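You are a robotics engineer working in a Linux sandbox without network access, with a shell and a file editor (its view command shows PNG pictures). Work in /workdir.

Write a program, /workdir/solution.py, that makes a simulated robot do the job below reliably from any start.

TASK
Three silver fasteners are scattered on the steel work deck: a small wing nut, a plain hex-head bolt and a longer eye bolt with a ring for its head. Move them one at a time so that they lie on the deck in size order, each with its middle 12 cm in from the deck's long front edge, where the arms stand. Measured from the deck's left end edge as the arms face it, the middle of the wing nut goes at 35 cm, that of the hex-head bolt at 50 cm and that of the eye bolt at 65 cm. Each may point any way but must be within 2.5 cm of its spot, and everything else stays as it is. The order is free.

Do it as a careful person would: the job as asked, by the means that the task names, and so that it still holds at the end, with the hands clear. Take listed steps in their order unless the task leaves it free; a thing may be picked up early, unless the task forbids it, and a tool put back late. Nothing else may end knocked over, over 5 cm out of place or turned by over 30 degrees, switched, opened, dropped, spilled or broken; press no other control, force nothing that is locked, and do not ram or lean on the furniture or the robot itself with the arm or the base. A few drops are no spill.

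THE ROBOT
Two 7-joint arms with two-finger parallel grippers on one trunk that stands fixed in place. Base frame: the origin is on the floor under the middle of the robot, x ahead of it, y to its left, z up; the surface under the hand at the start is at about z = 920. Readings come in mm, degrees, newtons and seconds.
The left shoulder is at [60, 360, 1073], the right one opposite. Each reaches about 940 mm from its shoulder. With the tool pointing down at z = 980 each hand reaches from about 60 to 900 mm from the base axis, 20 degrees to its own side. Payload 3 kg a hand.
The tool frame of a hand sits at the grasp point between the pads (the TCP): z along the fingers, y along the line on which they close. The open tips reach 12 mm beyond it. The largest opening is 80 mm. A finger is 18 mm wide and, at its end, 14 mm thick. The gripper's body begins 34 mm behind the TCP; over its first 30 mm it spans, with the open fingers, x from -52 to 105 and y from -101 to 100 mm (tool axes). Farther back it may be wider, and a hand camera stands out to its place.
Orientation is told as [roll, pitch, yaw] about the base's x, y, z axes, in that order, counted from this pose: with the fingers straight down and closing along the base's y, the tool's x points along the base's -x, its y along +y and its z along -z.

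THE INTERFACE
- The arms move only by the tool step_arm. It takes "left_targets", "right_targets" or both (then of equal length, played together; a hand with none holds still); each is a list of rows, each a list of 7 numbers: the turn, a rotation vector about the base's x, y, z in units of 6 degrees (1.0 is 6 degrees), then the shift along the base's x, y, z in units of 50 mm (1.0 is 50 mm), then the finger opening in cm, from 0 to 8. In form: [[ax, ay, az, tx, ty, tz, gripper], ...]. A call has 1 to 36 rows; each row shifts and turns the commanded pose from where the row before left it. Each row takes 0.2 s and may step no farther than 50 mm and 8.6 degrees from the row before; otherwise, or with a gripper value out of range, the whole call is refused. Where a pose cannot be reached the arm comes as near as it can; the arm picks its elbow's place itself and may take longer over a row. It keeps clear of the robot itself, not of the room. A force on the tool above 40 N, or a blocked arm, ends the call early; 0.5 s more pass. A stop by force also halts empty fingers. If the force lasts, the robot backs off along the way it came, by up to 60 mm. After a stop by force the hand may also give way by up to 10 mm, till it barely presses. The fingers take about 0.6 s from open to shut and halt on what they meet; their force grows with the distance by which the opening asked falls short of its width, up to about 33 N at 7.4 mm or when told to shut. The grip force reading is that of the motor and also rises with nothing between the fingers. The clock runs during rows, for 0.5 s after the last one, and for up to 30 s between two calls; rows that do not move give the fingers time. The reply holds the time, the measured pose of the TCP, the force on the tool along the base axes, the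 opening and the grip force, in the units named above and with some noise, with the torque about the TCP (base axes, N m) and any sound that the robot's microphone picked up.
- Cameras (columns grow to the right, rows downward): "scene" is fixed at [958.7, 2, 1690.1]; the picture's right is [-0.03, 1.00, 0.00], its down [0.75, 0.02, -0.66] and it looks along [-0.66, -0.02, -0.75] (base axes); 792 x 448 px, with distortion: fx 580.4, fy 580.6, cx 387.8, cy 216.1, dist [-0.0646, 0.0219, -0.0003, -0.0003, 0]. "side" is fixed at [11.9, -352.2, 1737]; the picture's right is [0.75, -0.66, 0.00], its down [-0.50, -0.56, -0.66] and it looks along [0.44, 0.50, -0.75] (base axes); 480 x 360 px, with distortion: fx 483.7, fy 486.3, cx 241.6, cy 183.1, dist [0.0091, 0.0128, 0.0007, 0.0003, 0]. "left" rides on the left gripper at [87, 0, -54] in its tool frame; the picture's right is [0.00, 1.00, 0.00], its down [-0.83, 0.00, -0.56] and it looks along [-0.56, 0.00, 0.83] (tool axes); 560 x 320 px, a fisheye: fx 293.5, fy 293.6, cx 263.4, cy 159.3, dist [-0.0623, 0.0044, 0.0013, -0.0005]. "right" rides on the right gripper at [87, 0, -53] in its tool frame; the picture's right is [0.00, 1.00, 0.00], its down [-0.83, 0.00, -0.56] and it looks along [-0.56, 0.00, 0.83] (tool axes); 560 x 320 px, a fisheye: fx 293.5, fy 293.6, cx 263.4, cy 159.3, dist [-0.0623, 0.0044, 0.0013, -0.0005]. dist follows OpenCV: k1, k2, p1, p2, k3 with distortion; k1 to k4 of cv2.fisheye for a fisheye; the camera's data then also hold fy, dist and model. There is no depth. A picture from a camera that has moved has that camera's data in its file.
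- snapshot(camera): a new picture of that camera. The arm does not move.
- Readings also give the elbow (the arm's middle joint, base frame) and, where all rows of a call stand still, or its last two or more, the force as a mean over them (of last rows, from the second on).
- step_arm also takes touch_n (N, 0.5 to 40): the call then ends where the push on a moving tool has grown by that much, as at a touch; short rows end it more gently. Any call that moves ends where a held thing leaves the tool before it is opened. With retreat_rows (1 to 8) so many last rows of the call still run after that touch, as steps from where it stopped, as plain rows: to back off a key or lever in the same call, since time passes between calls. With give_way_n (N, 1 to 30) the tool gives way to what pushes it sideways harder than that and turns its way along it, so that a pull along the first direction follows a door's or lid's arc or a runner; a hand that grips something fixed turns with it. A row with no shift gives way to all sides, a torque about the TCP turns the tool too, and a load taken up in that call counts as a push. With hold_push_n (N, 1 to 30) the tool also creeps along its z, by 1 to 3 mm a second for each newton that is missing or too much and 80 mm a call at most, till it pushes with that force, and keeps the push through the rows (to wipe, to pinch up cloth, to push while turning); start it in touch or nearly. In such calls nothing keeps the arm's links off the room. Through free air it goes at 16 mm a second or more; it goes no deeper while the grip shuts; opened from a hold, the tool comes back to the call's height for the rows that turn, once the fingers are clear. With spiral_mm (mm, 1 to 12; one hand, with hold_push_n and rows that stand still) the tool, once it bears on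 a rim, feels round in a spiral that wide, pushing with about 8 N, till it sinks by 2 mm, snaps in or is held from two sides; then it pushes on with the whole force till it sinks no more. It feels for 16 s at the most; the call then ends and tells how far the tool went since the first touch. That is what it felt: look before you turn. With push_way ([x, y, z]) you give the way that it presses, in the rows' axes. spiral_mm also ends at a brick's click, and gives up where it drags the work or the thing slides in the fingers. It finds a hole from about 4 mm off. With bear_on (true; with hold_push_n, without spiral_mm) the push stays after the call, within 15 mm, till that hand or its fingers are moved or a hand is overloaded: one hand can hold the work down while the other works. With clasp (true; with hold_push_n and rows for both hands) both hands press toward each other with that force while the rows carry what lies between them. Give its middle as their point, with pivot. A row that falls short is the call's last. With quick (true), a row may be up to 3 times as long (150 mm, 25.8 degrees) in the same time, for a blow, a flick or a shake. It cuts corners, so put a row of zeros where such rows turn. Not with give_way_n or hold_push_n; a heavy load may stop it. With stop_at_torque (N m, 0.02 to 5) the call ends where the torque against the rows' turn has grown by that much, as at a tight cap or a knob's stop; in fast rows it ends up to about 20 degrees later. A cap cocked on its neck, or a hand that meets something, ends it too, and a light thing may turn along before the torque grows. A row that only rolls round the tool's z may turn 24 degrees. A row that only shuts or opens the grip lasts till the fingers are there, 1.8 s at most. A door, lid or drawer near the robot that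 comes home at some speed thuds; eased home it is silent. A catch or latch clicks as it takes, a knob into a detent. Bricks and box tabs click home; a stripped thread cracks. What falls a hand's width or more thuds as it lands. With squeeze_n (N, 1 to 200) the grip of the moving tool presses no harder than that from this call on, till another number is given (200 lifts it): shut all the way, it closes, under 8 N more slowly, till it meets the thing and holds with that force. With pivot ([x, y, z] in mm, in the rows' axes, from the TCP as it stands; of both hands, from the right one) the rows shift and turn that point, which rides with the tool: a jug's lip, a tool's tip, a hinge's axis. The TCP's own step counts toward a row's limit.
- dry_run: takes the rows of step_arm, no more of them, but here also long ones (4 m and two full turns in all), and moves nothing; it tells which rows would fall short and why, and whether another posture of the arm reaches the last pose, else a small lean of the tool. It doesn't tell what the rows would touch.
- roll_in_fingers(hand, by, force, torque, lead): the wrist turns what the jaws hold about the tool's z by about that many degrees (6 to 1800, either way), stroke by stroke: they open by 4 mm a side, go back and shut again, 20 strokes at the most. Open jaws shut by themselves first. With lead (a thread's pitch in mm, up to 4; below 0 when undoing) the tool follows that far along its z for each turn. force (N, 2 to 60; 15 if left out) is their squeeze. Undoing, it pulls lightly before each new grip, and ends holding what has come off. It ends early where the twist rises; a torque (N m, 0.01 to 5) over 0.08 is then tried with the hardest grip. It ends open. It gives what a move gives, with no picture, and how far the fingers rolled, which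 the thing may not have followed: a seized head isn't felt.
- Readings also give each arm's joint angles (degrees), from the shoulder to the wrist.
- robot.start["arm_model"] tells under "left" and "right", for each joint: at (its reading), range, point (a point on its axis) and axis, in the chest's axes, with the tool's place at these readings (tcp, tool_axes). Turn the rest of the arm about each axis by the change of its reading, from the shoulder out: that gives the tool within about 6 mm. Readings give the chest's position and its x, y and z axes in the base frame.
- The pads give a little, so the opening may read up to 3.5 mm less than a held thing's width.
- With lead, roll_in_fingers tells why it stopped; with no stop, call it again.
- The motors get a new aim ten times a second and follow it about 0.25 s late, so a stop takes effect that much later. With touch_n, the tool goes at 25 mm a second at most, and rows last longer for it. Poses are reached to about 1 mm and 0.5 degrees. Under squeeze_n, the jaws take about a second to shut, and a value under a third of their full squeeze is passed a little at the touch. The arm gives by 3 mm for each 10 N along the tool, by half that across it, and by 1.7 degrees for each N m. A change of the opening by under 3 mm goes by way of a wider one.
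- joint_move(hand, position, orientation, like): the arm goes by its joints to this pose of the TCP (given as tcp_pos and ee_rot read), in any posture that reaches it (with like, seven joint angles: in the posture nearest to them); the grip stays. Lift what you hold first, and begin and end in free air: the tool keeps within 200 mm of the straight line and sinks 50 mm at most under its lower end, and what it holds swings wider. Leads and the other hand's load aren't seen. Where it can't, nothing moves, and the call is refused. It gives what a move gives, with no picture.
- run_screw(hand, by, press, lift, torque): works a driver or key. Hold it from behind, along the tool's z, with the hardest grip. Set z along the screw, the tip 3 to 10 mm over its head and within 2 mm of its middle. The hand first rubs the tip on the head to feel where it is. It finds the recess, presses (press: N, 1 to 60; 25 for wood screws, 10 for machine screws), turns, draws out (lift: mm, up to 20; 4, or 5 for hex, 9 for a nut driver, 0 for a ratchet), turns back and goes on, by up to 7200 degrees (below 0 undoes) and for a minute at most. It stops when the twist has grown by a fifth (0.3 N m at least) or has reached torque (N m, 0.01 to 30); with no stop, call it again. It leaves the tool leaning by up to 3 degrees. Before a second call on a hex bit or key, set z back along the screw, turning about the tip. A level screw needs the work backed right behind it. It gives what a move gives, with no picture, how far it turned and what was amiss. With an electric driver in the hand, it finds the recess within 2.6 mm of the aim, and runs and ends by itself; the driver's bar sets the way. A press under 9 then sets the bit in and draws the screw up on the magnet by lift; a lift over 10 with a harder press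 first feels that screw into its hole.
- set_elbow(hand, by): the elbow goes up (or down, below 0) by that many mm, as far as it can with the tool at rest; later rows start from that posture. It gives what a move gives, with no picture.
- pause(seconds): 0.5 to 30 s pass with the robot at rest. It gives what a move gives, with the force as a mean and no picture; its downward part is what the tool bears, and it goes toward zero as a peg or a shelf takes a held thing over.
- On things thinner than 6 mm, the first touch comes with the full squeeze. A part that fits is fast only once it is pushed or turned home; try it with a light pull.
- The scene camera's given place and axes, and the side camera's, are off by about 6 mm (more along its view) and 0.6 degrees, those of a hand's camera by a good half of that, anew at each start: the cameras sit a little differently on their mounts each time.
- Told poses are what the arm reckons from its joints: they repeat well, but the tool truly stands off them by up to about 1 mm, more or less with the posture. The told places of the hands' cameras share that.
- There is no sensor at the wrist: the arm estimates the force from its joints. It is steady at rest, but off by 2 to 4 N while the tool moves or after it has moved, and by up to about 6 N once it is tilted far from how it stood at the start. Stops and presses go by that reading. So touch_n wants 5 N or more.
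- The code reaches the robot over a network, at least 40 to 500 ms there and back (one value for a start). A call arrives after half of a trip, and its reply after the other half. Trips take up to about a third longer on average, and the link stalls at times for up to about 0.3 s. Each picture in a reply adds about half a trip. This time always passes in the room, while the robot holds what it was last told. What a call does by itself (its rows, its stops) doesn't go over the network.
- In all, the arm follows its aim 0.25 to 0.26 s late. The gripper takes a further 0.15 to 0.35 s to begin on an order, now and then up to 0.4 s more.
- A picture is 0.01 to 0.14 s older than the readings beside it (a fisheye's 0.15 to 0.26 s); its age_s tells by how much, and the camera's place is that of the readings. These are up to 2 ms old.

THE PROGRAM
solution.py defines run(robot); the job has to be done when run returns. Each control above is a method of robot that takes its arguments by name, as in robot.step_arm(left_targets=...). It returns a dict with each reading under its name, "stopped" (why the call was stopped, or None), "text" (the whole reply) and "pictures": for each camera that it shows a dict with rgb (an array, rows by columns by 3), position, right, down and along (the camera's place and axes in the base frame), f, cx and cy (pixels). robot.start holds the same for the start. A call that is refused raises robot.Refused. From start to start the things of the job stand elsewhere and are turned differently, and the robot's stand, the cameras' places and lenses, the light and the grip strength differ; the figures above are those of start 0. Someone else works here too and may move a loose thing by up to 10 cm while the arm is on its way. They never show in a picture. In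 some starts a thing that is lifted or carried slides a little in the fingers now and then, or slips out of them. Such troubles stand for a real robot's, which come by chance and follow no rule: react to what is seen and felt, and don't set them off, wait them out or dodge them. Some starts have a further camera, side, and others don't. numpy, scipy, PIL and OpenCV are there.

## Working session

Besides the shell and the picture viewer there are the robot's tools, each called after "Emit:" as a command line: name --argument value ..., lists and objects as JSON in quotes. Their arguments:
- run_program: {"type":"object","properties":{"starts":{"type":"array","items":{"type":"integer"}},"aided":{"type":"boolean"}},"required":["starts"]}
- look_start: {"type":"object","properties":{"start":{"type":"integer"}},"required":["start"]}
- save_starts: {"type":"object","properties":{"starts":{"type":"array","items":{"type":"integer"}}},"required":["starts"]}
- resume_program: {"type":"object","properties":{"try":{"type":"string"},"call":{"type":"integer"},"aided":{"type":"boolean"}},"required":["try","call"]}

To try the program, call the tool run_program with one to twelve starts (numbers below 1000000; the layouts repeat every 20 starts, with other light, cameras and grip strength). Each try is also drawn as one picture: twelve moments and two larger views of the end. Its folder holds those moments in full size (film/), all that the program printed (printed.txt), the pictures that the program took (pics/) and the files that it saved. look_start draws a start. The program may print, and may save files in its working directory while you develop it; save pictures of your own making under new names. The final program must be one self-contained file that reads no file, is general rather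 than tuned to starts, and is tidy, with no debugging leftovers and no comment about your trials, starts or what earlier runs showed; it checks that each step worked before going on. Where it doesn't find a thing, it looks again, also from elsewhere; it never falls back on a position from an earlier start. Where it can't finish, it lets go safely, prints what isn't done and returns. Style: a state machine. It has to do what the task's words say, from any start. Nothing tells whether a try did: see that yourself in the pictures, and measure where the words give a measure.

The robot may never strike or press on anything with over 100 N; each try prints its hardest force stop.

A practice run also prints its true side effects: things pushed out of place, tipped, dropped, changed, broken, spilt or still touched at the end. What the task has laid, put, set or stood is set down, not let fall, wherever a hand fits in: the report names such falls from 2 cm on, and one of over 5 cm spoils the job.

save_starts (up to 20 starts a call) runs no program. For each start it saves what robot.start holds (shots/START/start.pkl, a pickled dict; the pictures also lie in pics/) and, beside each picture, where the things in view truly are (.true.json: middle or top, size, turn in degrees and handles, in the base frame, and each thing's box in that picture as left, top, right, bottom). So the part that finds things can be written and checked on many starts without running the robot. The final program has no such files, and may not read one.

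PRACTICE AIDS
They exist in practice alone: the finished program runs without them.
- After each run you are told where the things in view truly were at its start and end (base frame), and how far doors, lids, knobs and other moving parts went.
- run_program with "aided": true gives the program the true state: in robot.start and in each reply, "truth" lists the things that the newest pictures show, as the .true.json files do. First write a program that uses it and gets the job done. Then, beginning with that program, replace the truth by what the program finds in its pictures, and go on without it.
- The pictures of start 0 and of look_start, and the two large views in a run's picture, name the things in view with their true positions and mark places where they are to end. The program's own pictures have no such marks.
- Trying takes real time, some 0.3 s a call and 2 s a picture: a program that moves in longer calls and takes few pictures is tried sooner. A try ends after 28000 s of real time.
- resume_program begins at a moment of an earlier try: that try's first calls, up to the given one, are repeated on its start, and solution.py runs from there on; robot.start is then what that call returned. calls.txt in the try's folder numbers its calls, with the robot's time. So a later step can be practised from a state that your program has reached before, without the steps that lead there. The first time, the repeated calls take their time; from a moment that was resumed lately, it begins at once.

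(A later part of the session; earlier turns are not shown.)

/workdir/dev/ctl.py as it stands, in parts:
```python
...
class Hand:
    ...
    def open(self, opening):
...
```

```bash
cd /workdir && sed -n 401,829p solution.py
```

```text
            reply = self.robot.step_arm(**{f"{self.side}_targets": rows[first:first + self.MOST_ROWS]}, **options)
            self.readings.update(reply)
            if reply["stopped"]:
                return True
        return False

    def move(self, position, pitch=0.0, yaw=0.0, stride=40.0):
        """Go straight to a pose and settle there; ends early if the load is lost."""
        angles, loaded = np.array([0.0, pitch, yaw]), self.loaded
        for _ in range(3):
            shift = position - self.position
            count = math.ceil(max(np.linalg.norm(shift) / stride, np.abs(angles - self.angles).sum() / 8, 1))
            way = Rotation.from_euler("xyz", np.linspace(self.angles, angles, count + 1), degrees=True)
            turns = (way[1:] * way[:-1].inv()).as_rotvec(degrees=True)
            stopped = self.play([*(np.append(turn, shift / count) for turn in turns), np.zeros(6)])
            arrived = distance(self.position, position) < 2.5 and distance(self.angles, angles) < 2.5
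            if arrived or (loaded and not self.loaded):
                return
            if stopped:
                break
        raise Stuck(f"the {self.side} hand did not get to {np.round(position)}")

    def reset(self):
        """Go to the resting place by the joints, in about the posture the arm began in."""
        self.readings.update(self.robot.joint_move(hand=self.side, position=self.rest.tolist(),
                                                   orientation=[0, 0, 0], like=self.first_posture))

    def rise(self, by, stride=10.0, aside=(0.0, 0.0)):
        count = math.ceil(by / stride)
        self.play([np.array([0, 0, 0, *aside, by]) / count] * count)

    def touch_down(self, surface, doubt=5.0):
        """Sink ever more slowly toward a surface; gives the fingertips' height over it at the touch.

        Gives None if nothing is met. After a touch the tool eases off, so that the fingers move freely.
        """
        heights = [self.position[2] - self.TIP - surface]
        while heights[-1] > -doubt:
            over = heights[-1] - doubt
            heights.append(heights[-1] - (5 if over > 22 else 2 if over > 1 else 1))
        if not self.play([np.array([0, 0, 0, 0, 0, dz]) for dz in np.diff(heights)], touch_n=6):
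            return None
        met = self.position[2] - self.TIP - surface
        self.rise(0.8)
        return met

    def shut(self):
        self.opening = 0.0
        self.play([np.zeros(6)])

    def open(self, opening):
        self.opening = opening
        for _ in range(3):
            self.play([np.zeros(6)])
            if self.width > opening - 4:
                return
            self.rise(1.0)
        raise Stuck(f"the {self.side} hand did not open")

    def picture(self):
        return self.robot.snapshot(camera=self.side)["pictures"][self.side]


# ---------------------------------------------------------------- the job

class State(Enum):
    FIND_FRONT = auto()
    FIND_CORNER = auto()
    SURVEY = auto()
    FEEL_DECK = auto()
    CHOOSE = auto()
    AIM = auto()
    GRASP = auto()
    CARRY = auto()
    SET_DOWN = auto()
    SLIPPED = auto()
    VERIFY = auto()
    RECOVER = auto()
    FINISH = auto()
    DONE = auto()


class Job:
    """The state machine: each state is the method of its name, which returns the next state."""

    HIGH, HOVER, LOW = 250.0, 110.0, 65.0   # heights of the TCP over the deck for looking
    LIFT = 35.0                             # how high a fastener is carried
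    EDGE_ROOM = 60.0                        # and how far, at least, from the front edge
    LIKELY, SURE = 0.38, 0.58               # scores of sightings
    MOST_TRIES, MOST_SEARCHES = 24, 3       # for each fastener
    MOST_FAULTS = 5

    def __init__(self, robot):
        self.robot = robot
        readings = dict(robot.start)
        self.left, self.right = self.hands = [Hand(robot, readings, side) for side in ("left", "right")]
        self.hand = self.left
        self.height, self.felt = 920.0, False
        self.front = self.deck = None
        self.parts = {}         # the newest sighting of each fastener whose place is known
        self.doubted = []       # sightings that a closer look or the fingers did not bear out
        self.lost_at = None
        self.name = self.target = None
        self.hold, self.diverted = 0.0, False
        self.tries, self.misses, self.layings, self.searches = Counter(), Counter(), Counter(), Counter()
        self.faults = 0
        self.verified = False

    def run(self):
        state = State.FIND_FRONT
        while state is not State.DONE:
            try:
                state = getattr(self, state.name.lower())()
            except (Stuck, self.robot.Refused) as fault:
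                print(f"Fault: {fault}")
                self.faults += 1
                if state is State.FINISH:
                    break
                state = State.RECOVER if self.faults < self.MOST_FAULTS else State.FINISH
        self.report()

    # ------------------------------------------------------------ states

    def find_front(self):
        """Look at the front edge with both hands, from over the deck and from before it."""
        for x in (450, 370, 570):
            self.front = find_front_edge([self.view_from(hand, (x + ahead, y), self.HIGH + 20, pitch)
                                          for hand, y in ((self.right, -200), (self.left, 250))
                                          for ahead, pitch in ((40, 42), (-50, 15))])
            if self.front:
                return State.FIND_CORNER
        print("The deck's front edge was not found.")
        return State.FINISH

    def find_corner(self):
        """Follow the front edge to the left till two views agree on the deck's end."""
        views = []
        for leftward in (420, 540, 660, 300, 180):
            views.append(self.view_from(self.left, self.front.point(80, -leftward), self.HIGH - 20, 10))
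            self.deck = find_left_edge(views[-2:], self.front)
            if self.deck:
                return State.SURVEY
        print("The deck's left edge was not found.")
        return State.FINISH

    def survey(self):
        """Look for the fasteners whose places aren't known."""
        missing, seen, best = self.missing(), list(self.parts.values()), {}

        def all_found(score):
            return all(name in best and self.trust(best[name]) > score for name in missing)

        for sweep in self.sweeps():
            for xy, height in sweep:
                view = self.view_from(self.nearest_hand(xy), xy, height, pitch=5)
                seen = distinct(seen + view.fasteners(self.deck, xy + 70 * heading(self.deck.yaw), 200))
                best = {s.name: s for s in sorted(seen, key=self.trust)
                        if s.name in missing and s.score > self.LIKELY}
                if all_found(self.SURE):
                    break
            if all_found(self.LIKELY):
                break
        self.parts.update(best)
        self.searches.update(self.missing())
        return State.CHOOSE

    def feel_deck(self):
        """Measure the deck's height with the fingertips at a bare place."""
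        xy = self.free_place(self.deck.point(SPOT_DEPTH, KINDS["hex bolt"].station))
        self.use(self.nearest_hand(xy))
        self.hand.opening = 30.0
        self.hand.move(np.append(xy, self.height + self.HOVER))
        met = self.hand.touch_down(self.height, doubt=15)
        self.withdraw()
        if met is None:
            raise Stuck("the deck was not felt")
        self.height, self.felt = self.height + met, True
        return State.CHOOSE

    def choose(self):
        """Settle which fastener goes where next, and by which hand."""
        if self.missing():
            return State.SURVEY
        waiting = [name for name in sorted(self.parts, key=lambda name: self.misses[name])
                   if not self.is_home(name) and self.tries[name] < self.MOST_TRIES]
        ready = [name for name in waiting if not self.blockers(name)]
        in_the_way = [other for name in waiting for other in self.blockers(name) if other in waiting]
        if not ready and not in_the_way:
            return State.FINISH if self.verified else State.VERIFY
        if not self.felt:
            return State.FEEL_DECK
        self.name = (ready or in_the_way)[0]
        xy, self.target = self.parts[self.name].xy, self.spot(self.name)
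        if not ready or self.nearest_hand(xy, self.target).stretch(xy, self.target) > Hand.EASY_REACH:
            self.target = self.free_place(self.target, self.name)
        self.use(self.nearest_hand(xy, self.target))
        self.tries[self.name] += 1
        return State.AIM

    def aim(self):
        """Come down over the fastener till a close look finds it where the fingers will close."""
        kind, misses = KINDS[self.name], self.misses[self.name]
        self.hold = kind.holds[misses % len(kind.holds)]
        self.hand.opening = kind.opening - (7 if misses % 4 == 3 else 0)
        for height in (self.HOVER, self.LOW, self.LOW, self.LOW):
            before = self.parts[self.name]
            now = self.look_at(self.name, height, self.hold)
            if not now or self.is_home(self.name):
                break
            aligned = abs(heading(now.yaw) @ heading(before.yaw)) > 0.96
            if height == self.LOW and aligned and distance(now.xy, before.xy) < 7:
                return State.GRASP
        self.withdraw()
        return State.CHOOSE

    def grasp(self):
        """Sink to the deck round the fastener and lift it if the fingers shut on its thickness."""
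        kind, hand = KINDS[self.name], self.hand
        self.verified = self.diverted = False
        self.go_over(self.parts[self.name], self.LOW, self.hold)
        met = hand.touch_down(self.height)
        self.felt = met is not None
        if self.felt and met < 3:
            hand.shut()
            if kind.held[0] < hand.width < kind.held[1]:
                inward = max(self.EDGE_ROOM - self.deck.measure(hand.position[:2])[0], 0)
                hand.rise(self.LIFT, aside=inward * heading(self.deck.yaw))
                return State.CARRY if hand.loaded else State.SLIPPED
            hand.open(kind.opening)
        print(f"The fingers missed the {self.name}.")
        self.misses[self.name] += 1
        self.doubted.append(self.forget(self.name))
        self.withdraw()
        return State.SURVEY

    def carry(self):
        """Take the fastener over its target, round the others."""
        hand = self.hand
        height, yaw = hand.position[2], hand.angles[2]
        for xy in self.route(hand.position[:2], self.target + self.hold * heading(self.parts[self.name].yaw)):
            hand.move(np.append(xy, height), yaw=yaw, stride=25)
            if not hand.loaded:
                return State.SLIPPED
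        return State.SET_DOWN

    def set_down(self):
        """Lower the fastener till it bears, let go and see where it lies."""
        hand, part = self.hand, self.parts[self.name]
        met = hand.touch_down(self.height)
        if not hand.loaded:
            return State.SLIPPED
        if met is not None and met > 5 and not self.diverted:
            print(f"Something is under the {self.name}.")
            self.parts, self.diverted = {self.name: part}, True
            self.target = self.free_place(self.target, self.name, keep_off=[self.target])
            hand.rise(self.LIFT / 2)
            return State.CARRY
        hand.open(KINDS[self.name].opening)
        self.withdraw()
        self.layings[self.name] += 1
        part.xy = self.target
        self.look_at(self.name, self.HOVER)
        return State.CHOOSE

    def slipped(self):
        """Open the fingers while they are low, then look for what they lost."""
        print(f"The {self.name} slipped out of the fingers.")
        self.forget(self.name)
        self.hand.open(KINDS[self.name].opening)
        self.withdraw()
        return State.SURVEY

    def verify(self):
        """Look at every fastener once more."""
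        for name in [name for name in KINDS if name in self.parts]:
            self.use(self.nearest_hand(self.parts[name].xy))
            self.look_at(name, self.HOVER)
        self.verified = True
        return State.CHOOSE

    def recover(self):
        """Get the working arm back into its first posture."""
        self.let_go()
        self.hand.reset()
        return State.CHOOSE if self.deck else State.FIND_FRONT

    def finish(self):
        """Leave both hands empty and at rest."""
        self.let_go()
        self.use(self.hand)
        self.hand.move(self.hand.rest)
        return State.DONE

    # ------------------------------------------------------------ what is known

    def spot(self, name):
        return self.deck.point(SPOT_DEPTH, KINDS[name].station)

    def is_home(self, name):
        """Whether it lies on its spot; a little more is allowed once it has been laid several times."""
        allowed = np.interp(self.layings[name], (2, 5), (10, 16))
        return name in self.parts and distance(self.parts[name].xy, self.spot(name)) < allowed

    def missing(self):
        return [name for name in KINDS if name not in self.parts and self.searches[name] < self.MOST_SEARCHES]

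    def others(self, name):
        return [part for part in self.parts.values() if part.name != name]

    def blockers(self, name):
        """The other fasteners that leave no room for this one and the fingers on its spot."""
        room = max(KINDS[name].length / 2, 32) + 12
        return [part.name for part in self.others(name) if part.gap(self.spot(name)) < room]

    def trust(self, sighting):
        """A sighting's score, less for each time that it was not borne out at that place."""
        return sighting.score - 0.12 * sum(old.name == sighting.name and distance(old.xy, sighting.xy) < 20
                                           for old in self.doubted)

    def forget(self, name):
        self.lost_at = self.hand.position[:2]
        return self.parts.pop(name)

    def report(self):
        for name in KINDS:
            if name not in self.parts:
                print(f"Not done: the place of the {name} is not known.")
                continue
            depth, station = self.deck.measure(self.parts[name].xy)
            print(f"{'Done' if self.is_home(name) else 'Not done'}: the {name} lies {depth:.0f} mm "
                  f"from the front edge and {station:.0f} mm from the left edge.")

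    # ------------------------------------------------------------ planning

    def nearest_hand(self, *places):
        return min(self.hands, key=lambda hand: hand.stretch(*places))

    def sweeps(self):
        """Two lists of (place, height) to look from, high and low, beginning where a fastener was lost."""
        shift = 40 * max(self.searches[name] for name in self.missing())
        high = [self.deck.point(80, station - shift) for station in range(200, 1000, 250)]
        low = [self.deck.point(depth, station - shift) for station in range(130, 1100, 160)
               for depth in (50, 170, 290)]
        low = [xy for xy in low if self.nearest_hand(xy).stretch(xy) < Hand.EASY_REACH]
        if self.lost_at is not None:
            depth, station = self.deck.measure(self.lost_at)
            high.sort(key=lambda xy: distance(xy, self.lost_at))
            high.insert(0, self.deck.point(max(depth - 70, 40), station))
        return [(xy, self.HIGH) for xy in high], [(xy, self.HOVER + 40) for xy in low]

    def free_place(self, near, name=None, keep_off=()):
        """The nearest place that both hands reach and where a fastener is in no other's way."""
        places = self.deck.point(np.arange(80, 201, 20)[:, None], np.arange(150, 851, 25)).reshape(-1, 2)
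        keep_off = [*keep_off, *(self.spot(other) for other in KINDS if name and other != name)]

        def cost(xy):
            lacks = ([70 - part.gap(xy) for part in self.others(name)]
                     + [115 - distance(xy, place) for place in keep_off]
                     + [hand.stretch(xy) - Hand.EASY_REACH for hand in self.hands])
            return distance(xy, near) + 100 * np.maximum(lacks, 0).sum()

        return min(places, key=cost)

    def route(self, start, end):
        """The corners of a short way on which the load doesn't pass over another fastener."""
        first, last = self.deck.measure(np.array([start, end]))[:, 1]
        stations = first + (last - first) * np.array([0.15, 0.85])
        ways = [[end]] + [[*self.deck.point(depth, stations), end] for depth in range(60, 221, 20)]

        def cost(way):
            legs = list(zip([start, *way], way))
            points = np.vstack([np.linspace(a, b, 2 + int(distance(a, b) / 10)) for a, b in legs])
            crowding = sum(np.maximum(45 - part.gap(points), 0).sum() for part in self.others(self.name))
            return sum(distance(a, b) for a, b in legs) + 2 * crowding + 5 * len(way)

        return min(ways, key=cost)

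    # ------------------------------------------------------------ shared moves

    def use(self, hand):
        """Make a hand the working one, with the other out of its way."""
        for other in self.hands:
            if other is not hand and distance(other.position, other.rest) > 10:
                self.hand = other
                other.move(other.rest)
        self.hand = hand

    def view_from(self, hand, xy, height, pitch):
        self.use(hand)
        hand.move(np.append(xy, self.height + height), pitch)
        return View(hand.picture(), self.height)

    def go_over(self, part, height, hold):
        xy = part.xy + hold * heading(part.yaw)
        self.hand.move(np.append(xy, self.height + height), yaw=self.hand.yaw_along(part.yaw))

    def look_at(self, name, height, hold=0.0):
        """Look at a fastener from close above; gives the new sighting, or None if it is gone."""
        expected = self.parts[name]
        self.go_over(expected, height, hold)
        view = View(self.hand.picture(), self.height)

        def bonus(sighting):
            return 0.12 if distance(sighting.xy, expected.xy) < 12 else 0.0

        seen = [s for s in view.fasteners(self.deck, expected.xy, 70)
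                if s.name == name and s.score + bonus(s) > self.LIKELY]
        if not seen:
            self.doubted.append(self.forget(name))
            return None
        self.parts[name] = max(seen, key=lambda s: self.trust(s) + bonus(s))
        return self.parts[name]

    def withdraw(self):
        lacking = self.height + self.HOVER - self.hand.position[2]
        if lacking > 1:
            self.hand.rise(lacking, stride=20)

    def let_go(self):
        """Set down whatever the working hand holds and raise the hand."""
        if self.hand.opening == 0:
            self.hand.touch_down(self.height)
            self.hand.open(KINDS[self.name].opening)
            self.forget(self.name)
        self.withdraw()


def run(robot):
    Job(robot).run()
```

```bash
cd /workdir && ls runs/010_start54/pics | grep png | tail -8 && python3 - <<'E'
import glob, json, numpy as np, cv2
out=[]
for s,p in ((54,(485,202,925)),(52,(493,195,930))):
    best=None
    for f in sorted(glob.glob(f'runs/010_start{s}/pics/*.png'))[-4:]:
        j=json.load(open(f[:-4]+'.json'))
        c=j.get('camera',j)
        r=np.array([c['right'],c['down'],c['along']])@(np.array(p)-np.array(c['position']))
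        o=np.hypot(r[0],r[1]); a=np.arctan2(o,r[2])
        d=np.linalg.norm(r)
        k=a*np.polyval([*c['dist'][3::-1],1],a*a)/o
        u,v=c['cx']+c['f']*r[0]*k,c['cy']+c['f']*r[1]*k
        if 45<u<515 and 45<v<275 and (best is None or d<best[0]): best=(d,f,int(u),int(v))
    print(s,best)
    im=cv2.imread(best[1])[best[3]-45:best[3]+45,best[2]-45:best[2]+45]
    im=cv2.resize(im,None,fx=5,fy=5,interpolation=cv2.INTER_CUBIC)
    cv2.putText(im,f'start {s}',(8,24),0,0.7,(0,0,255),2)
    out.append(im)
cv2.imwrite('dev/nut_end_compare.png',np.hstack(out))
E
```

```text
102_left.png
119_left.png
123_right.png
125_right.png
139_right.png
143_left.png
145_left.png
149_right.png
54 (np.float64(177.48222509990856), 'runs/010_start54/pics/143_left.png', 268, 125)
52 (np.float64(173.23662847205412), 'runs/010_start52/pics/100_right.png', 263, 124)
```

View /workdir/dev/nut_end_compare.png

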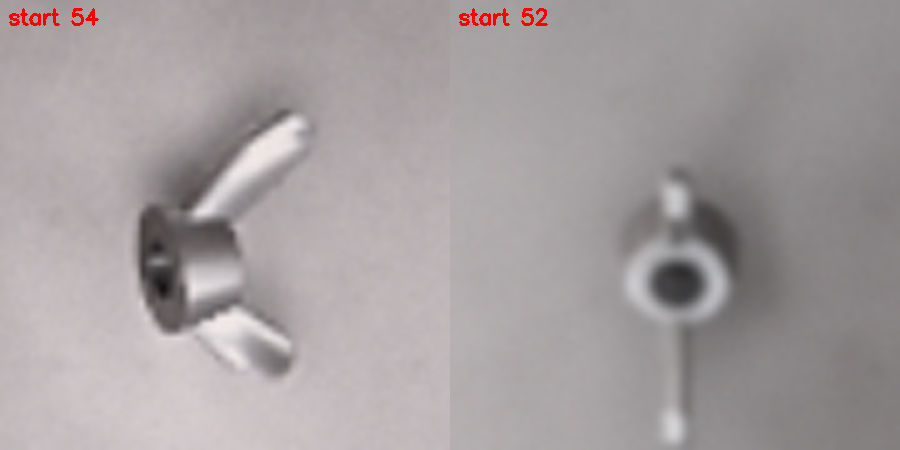

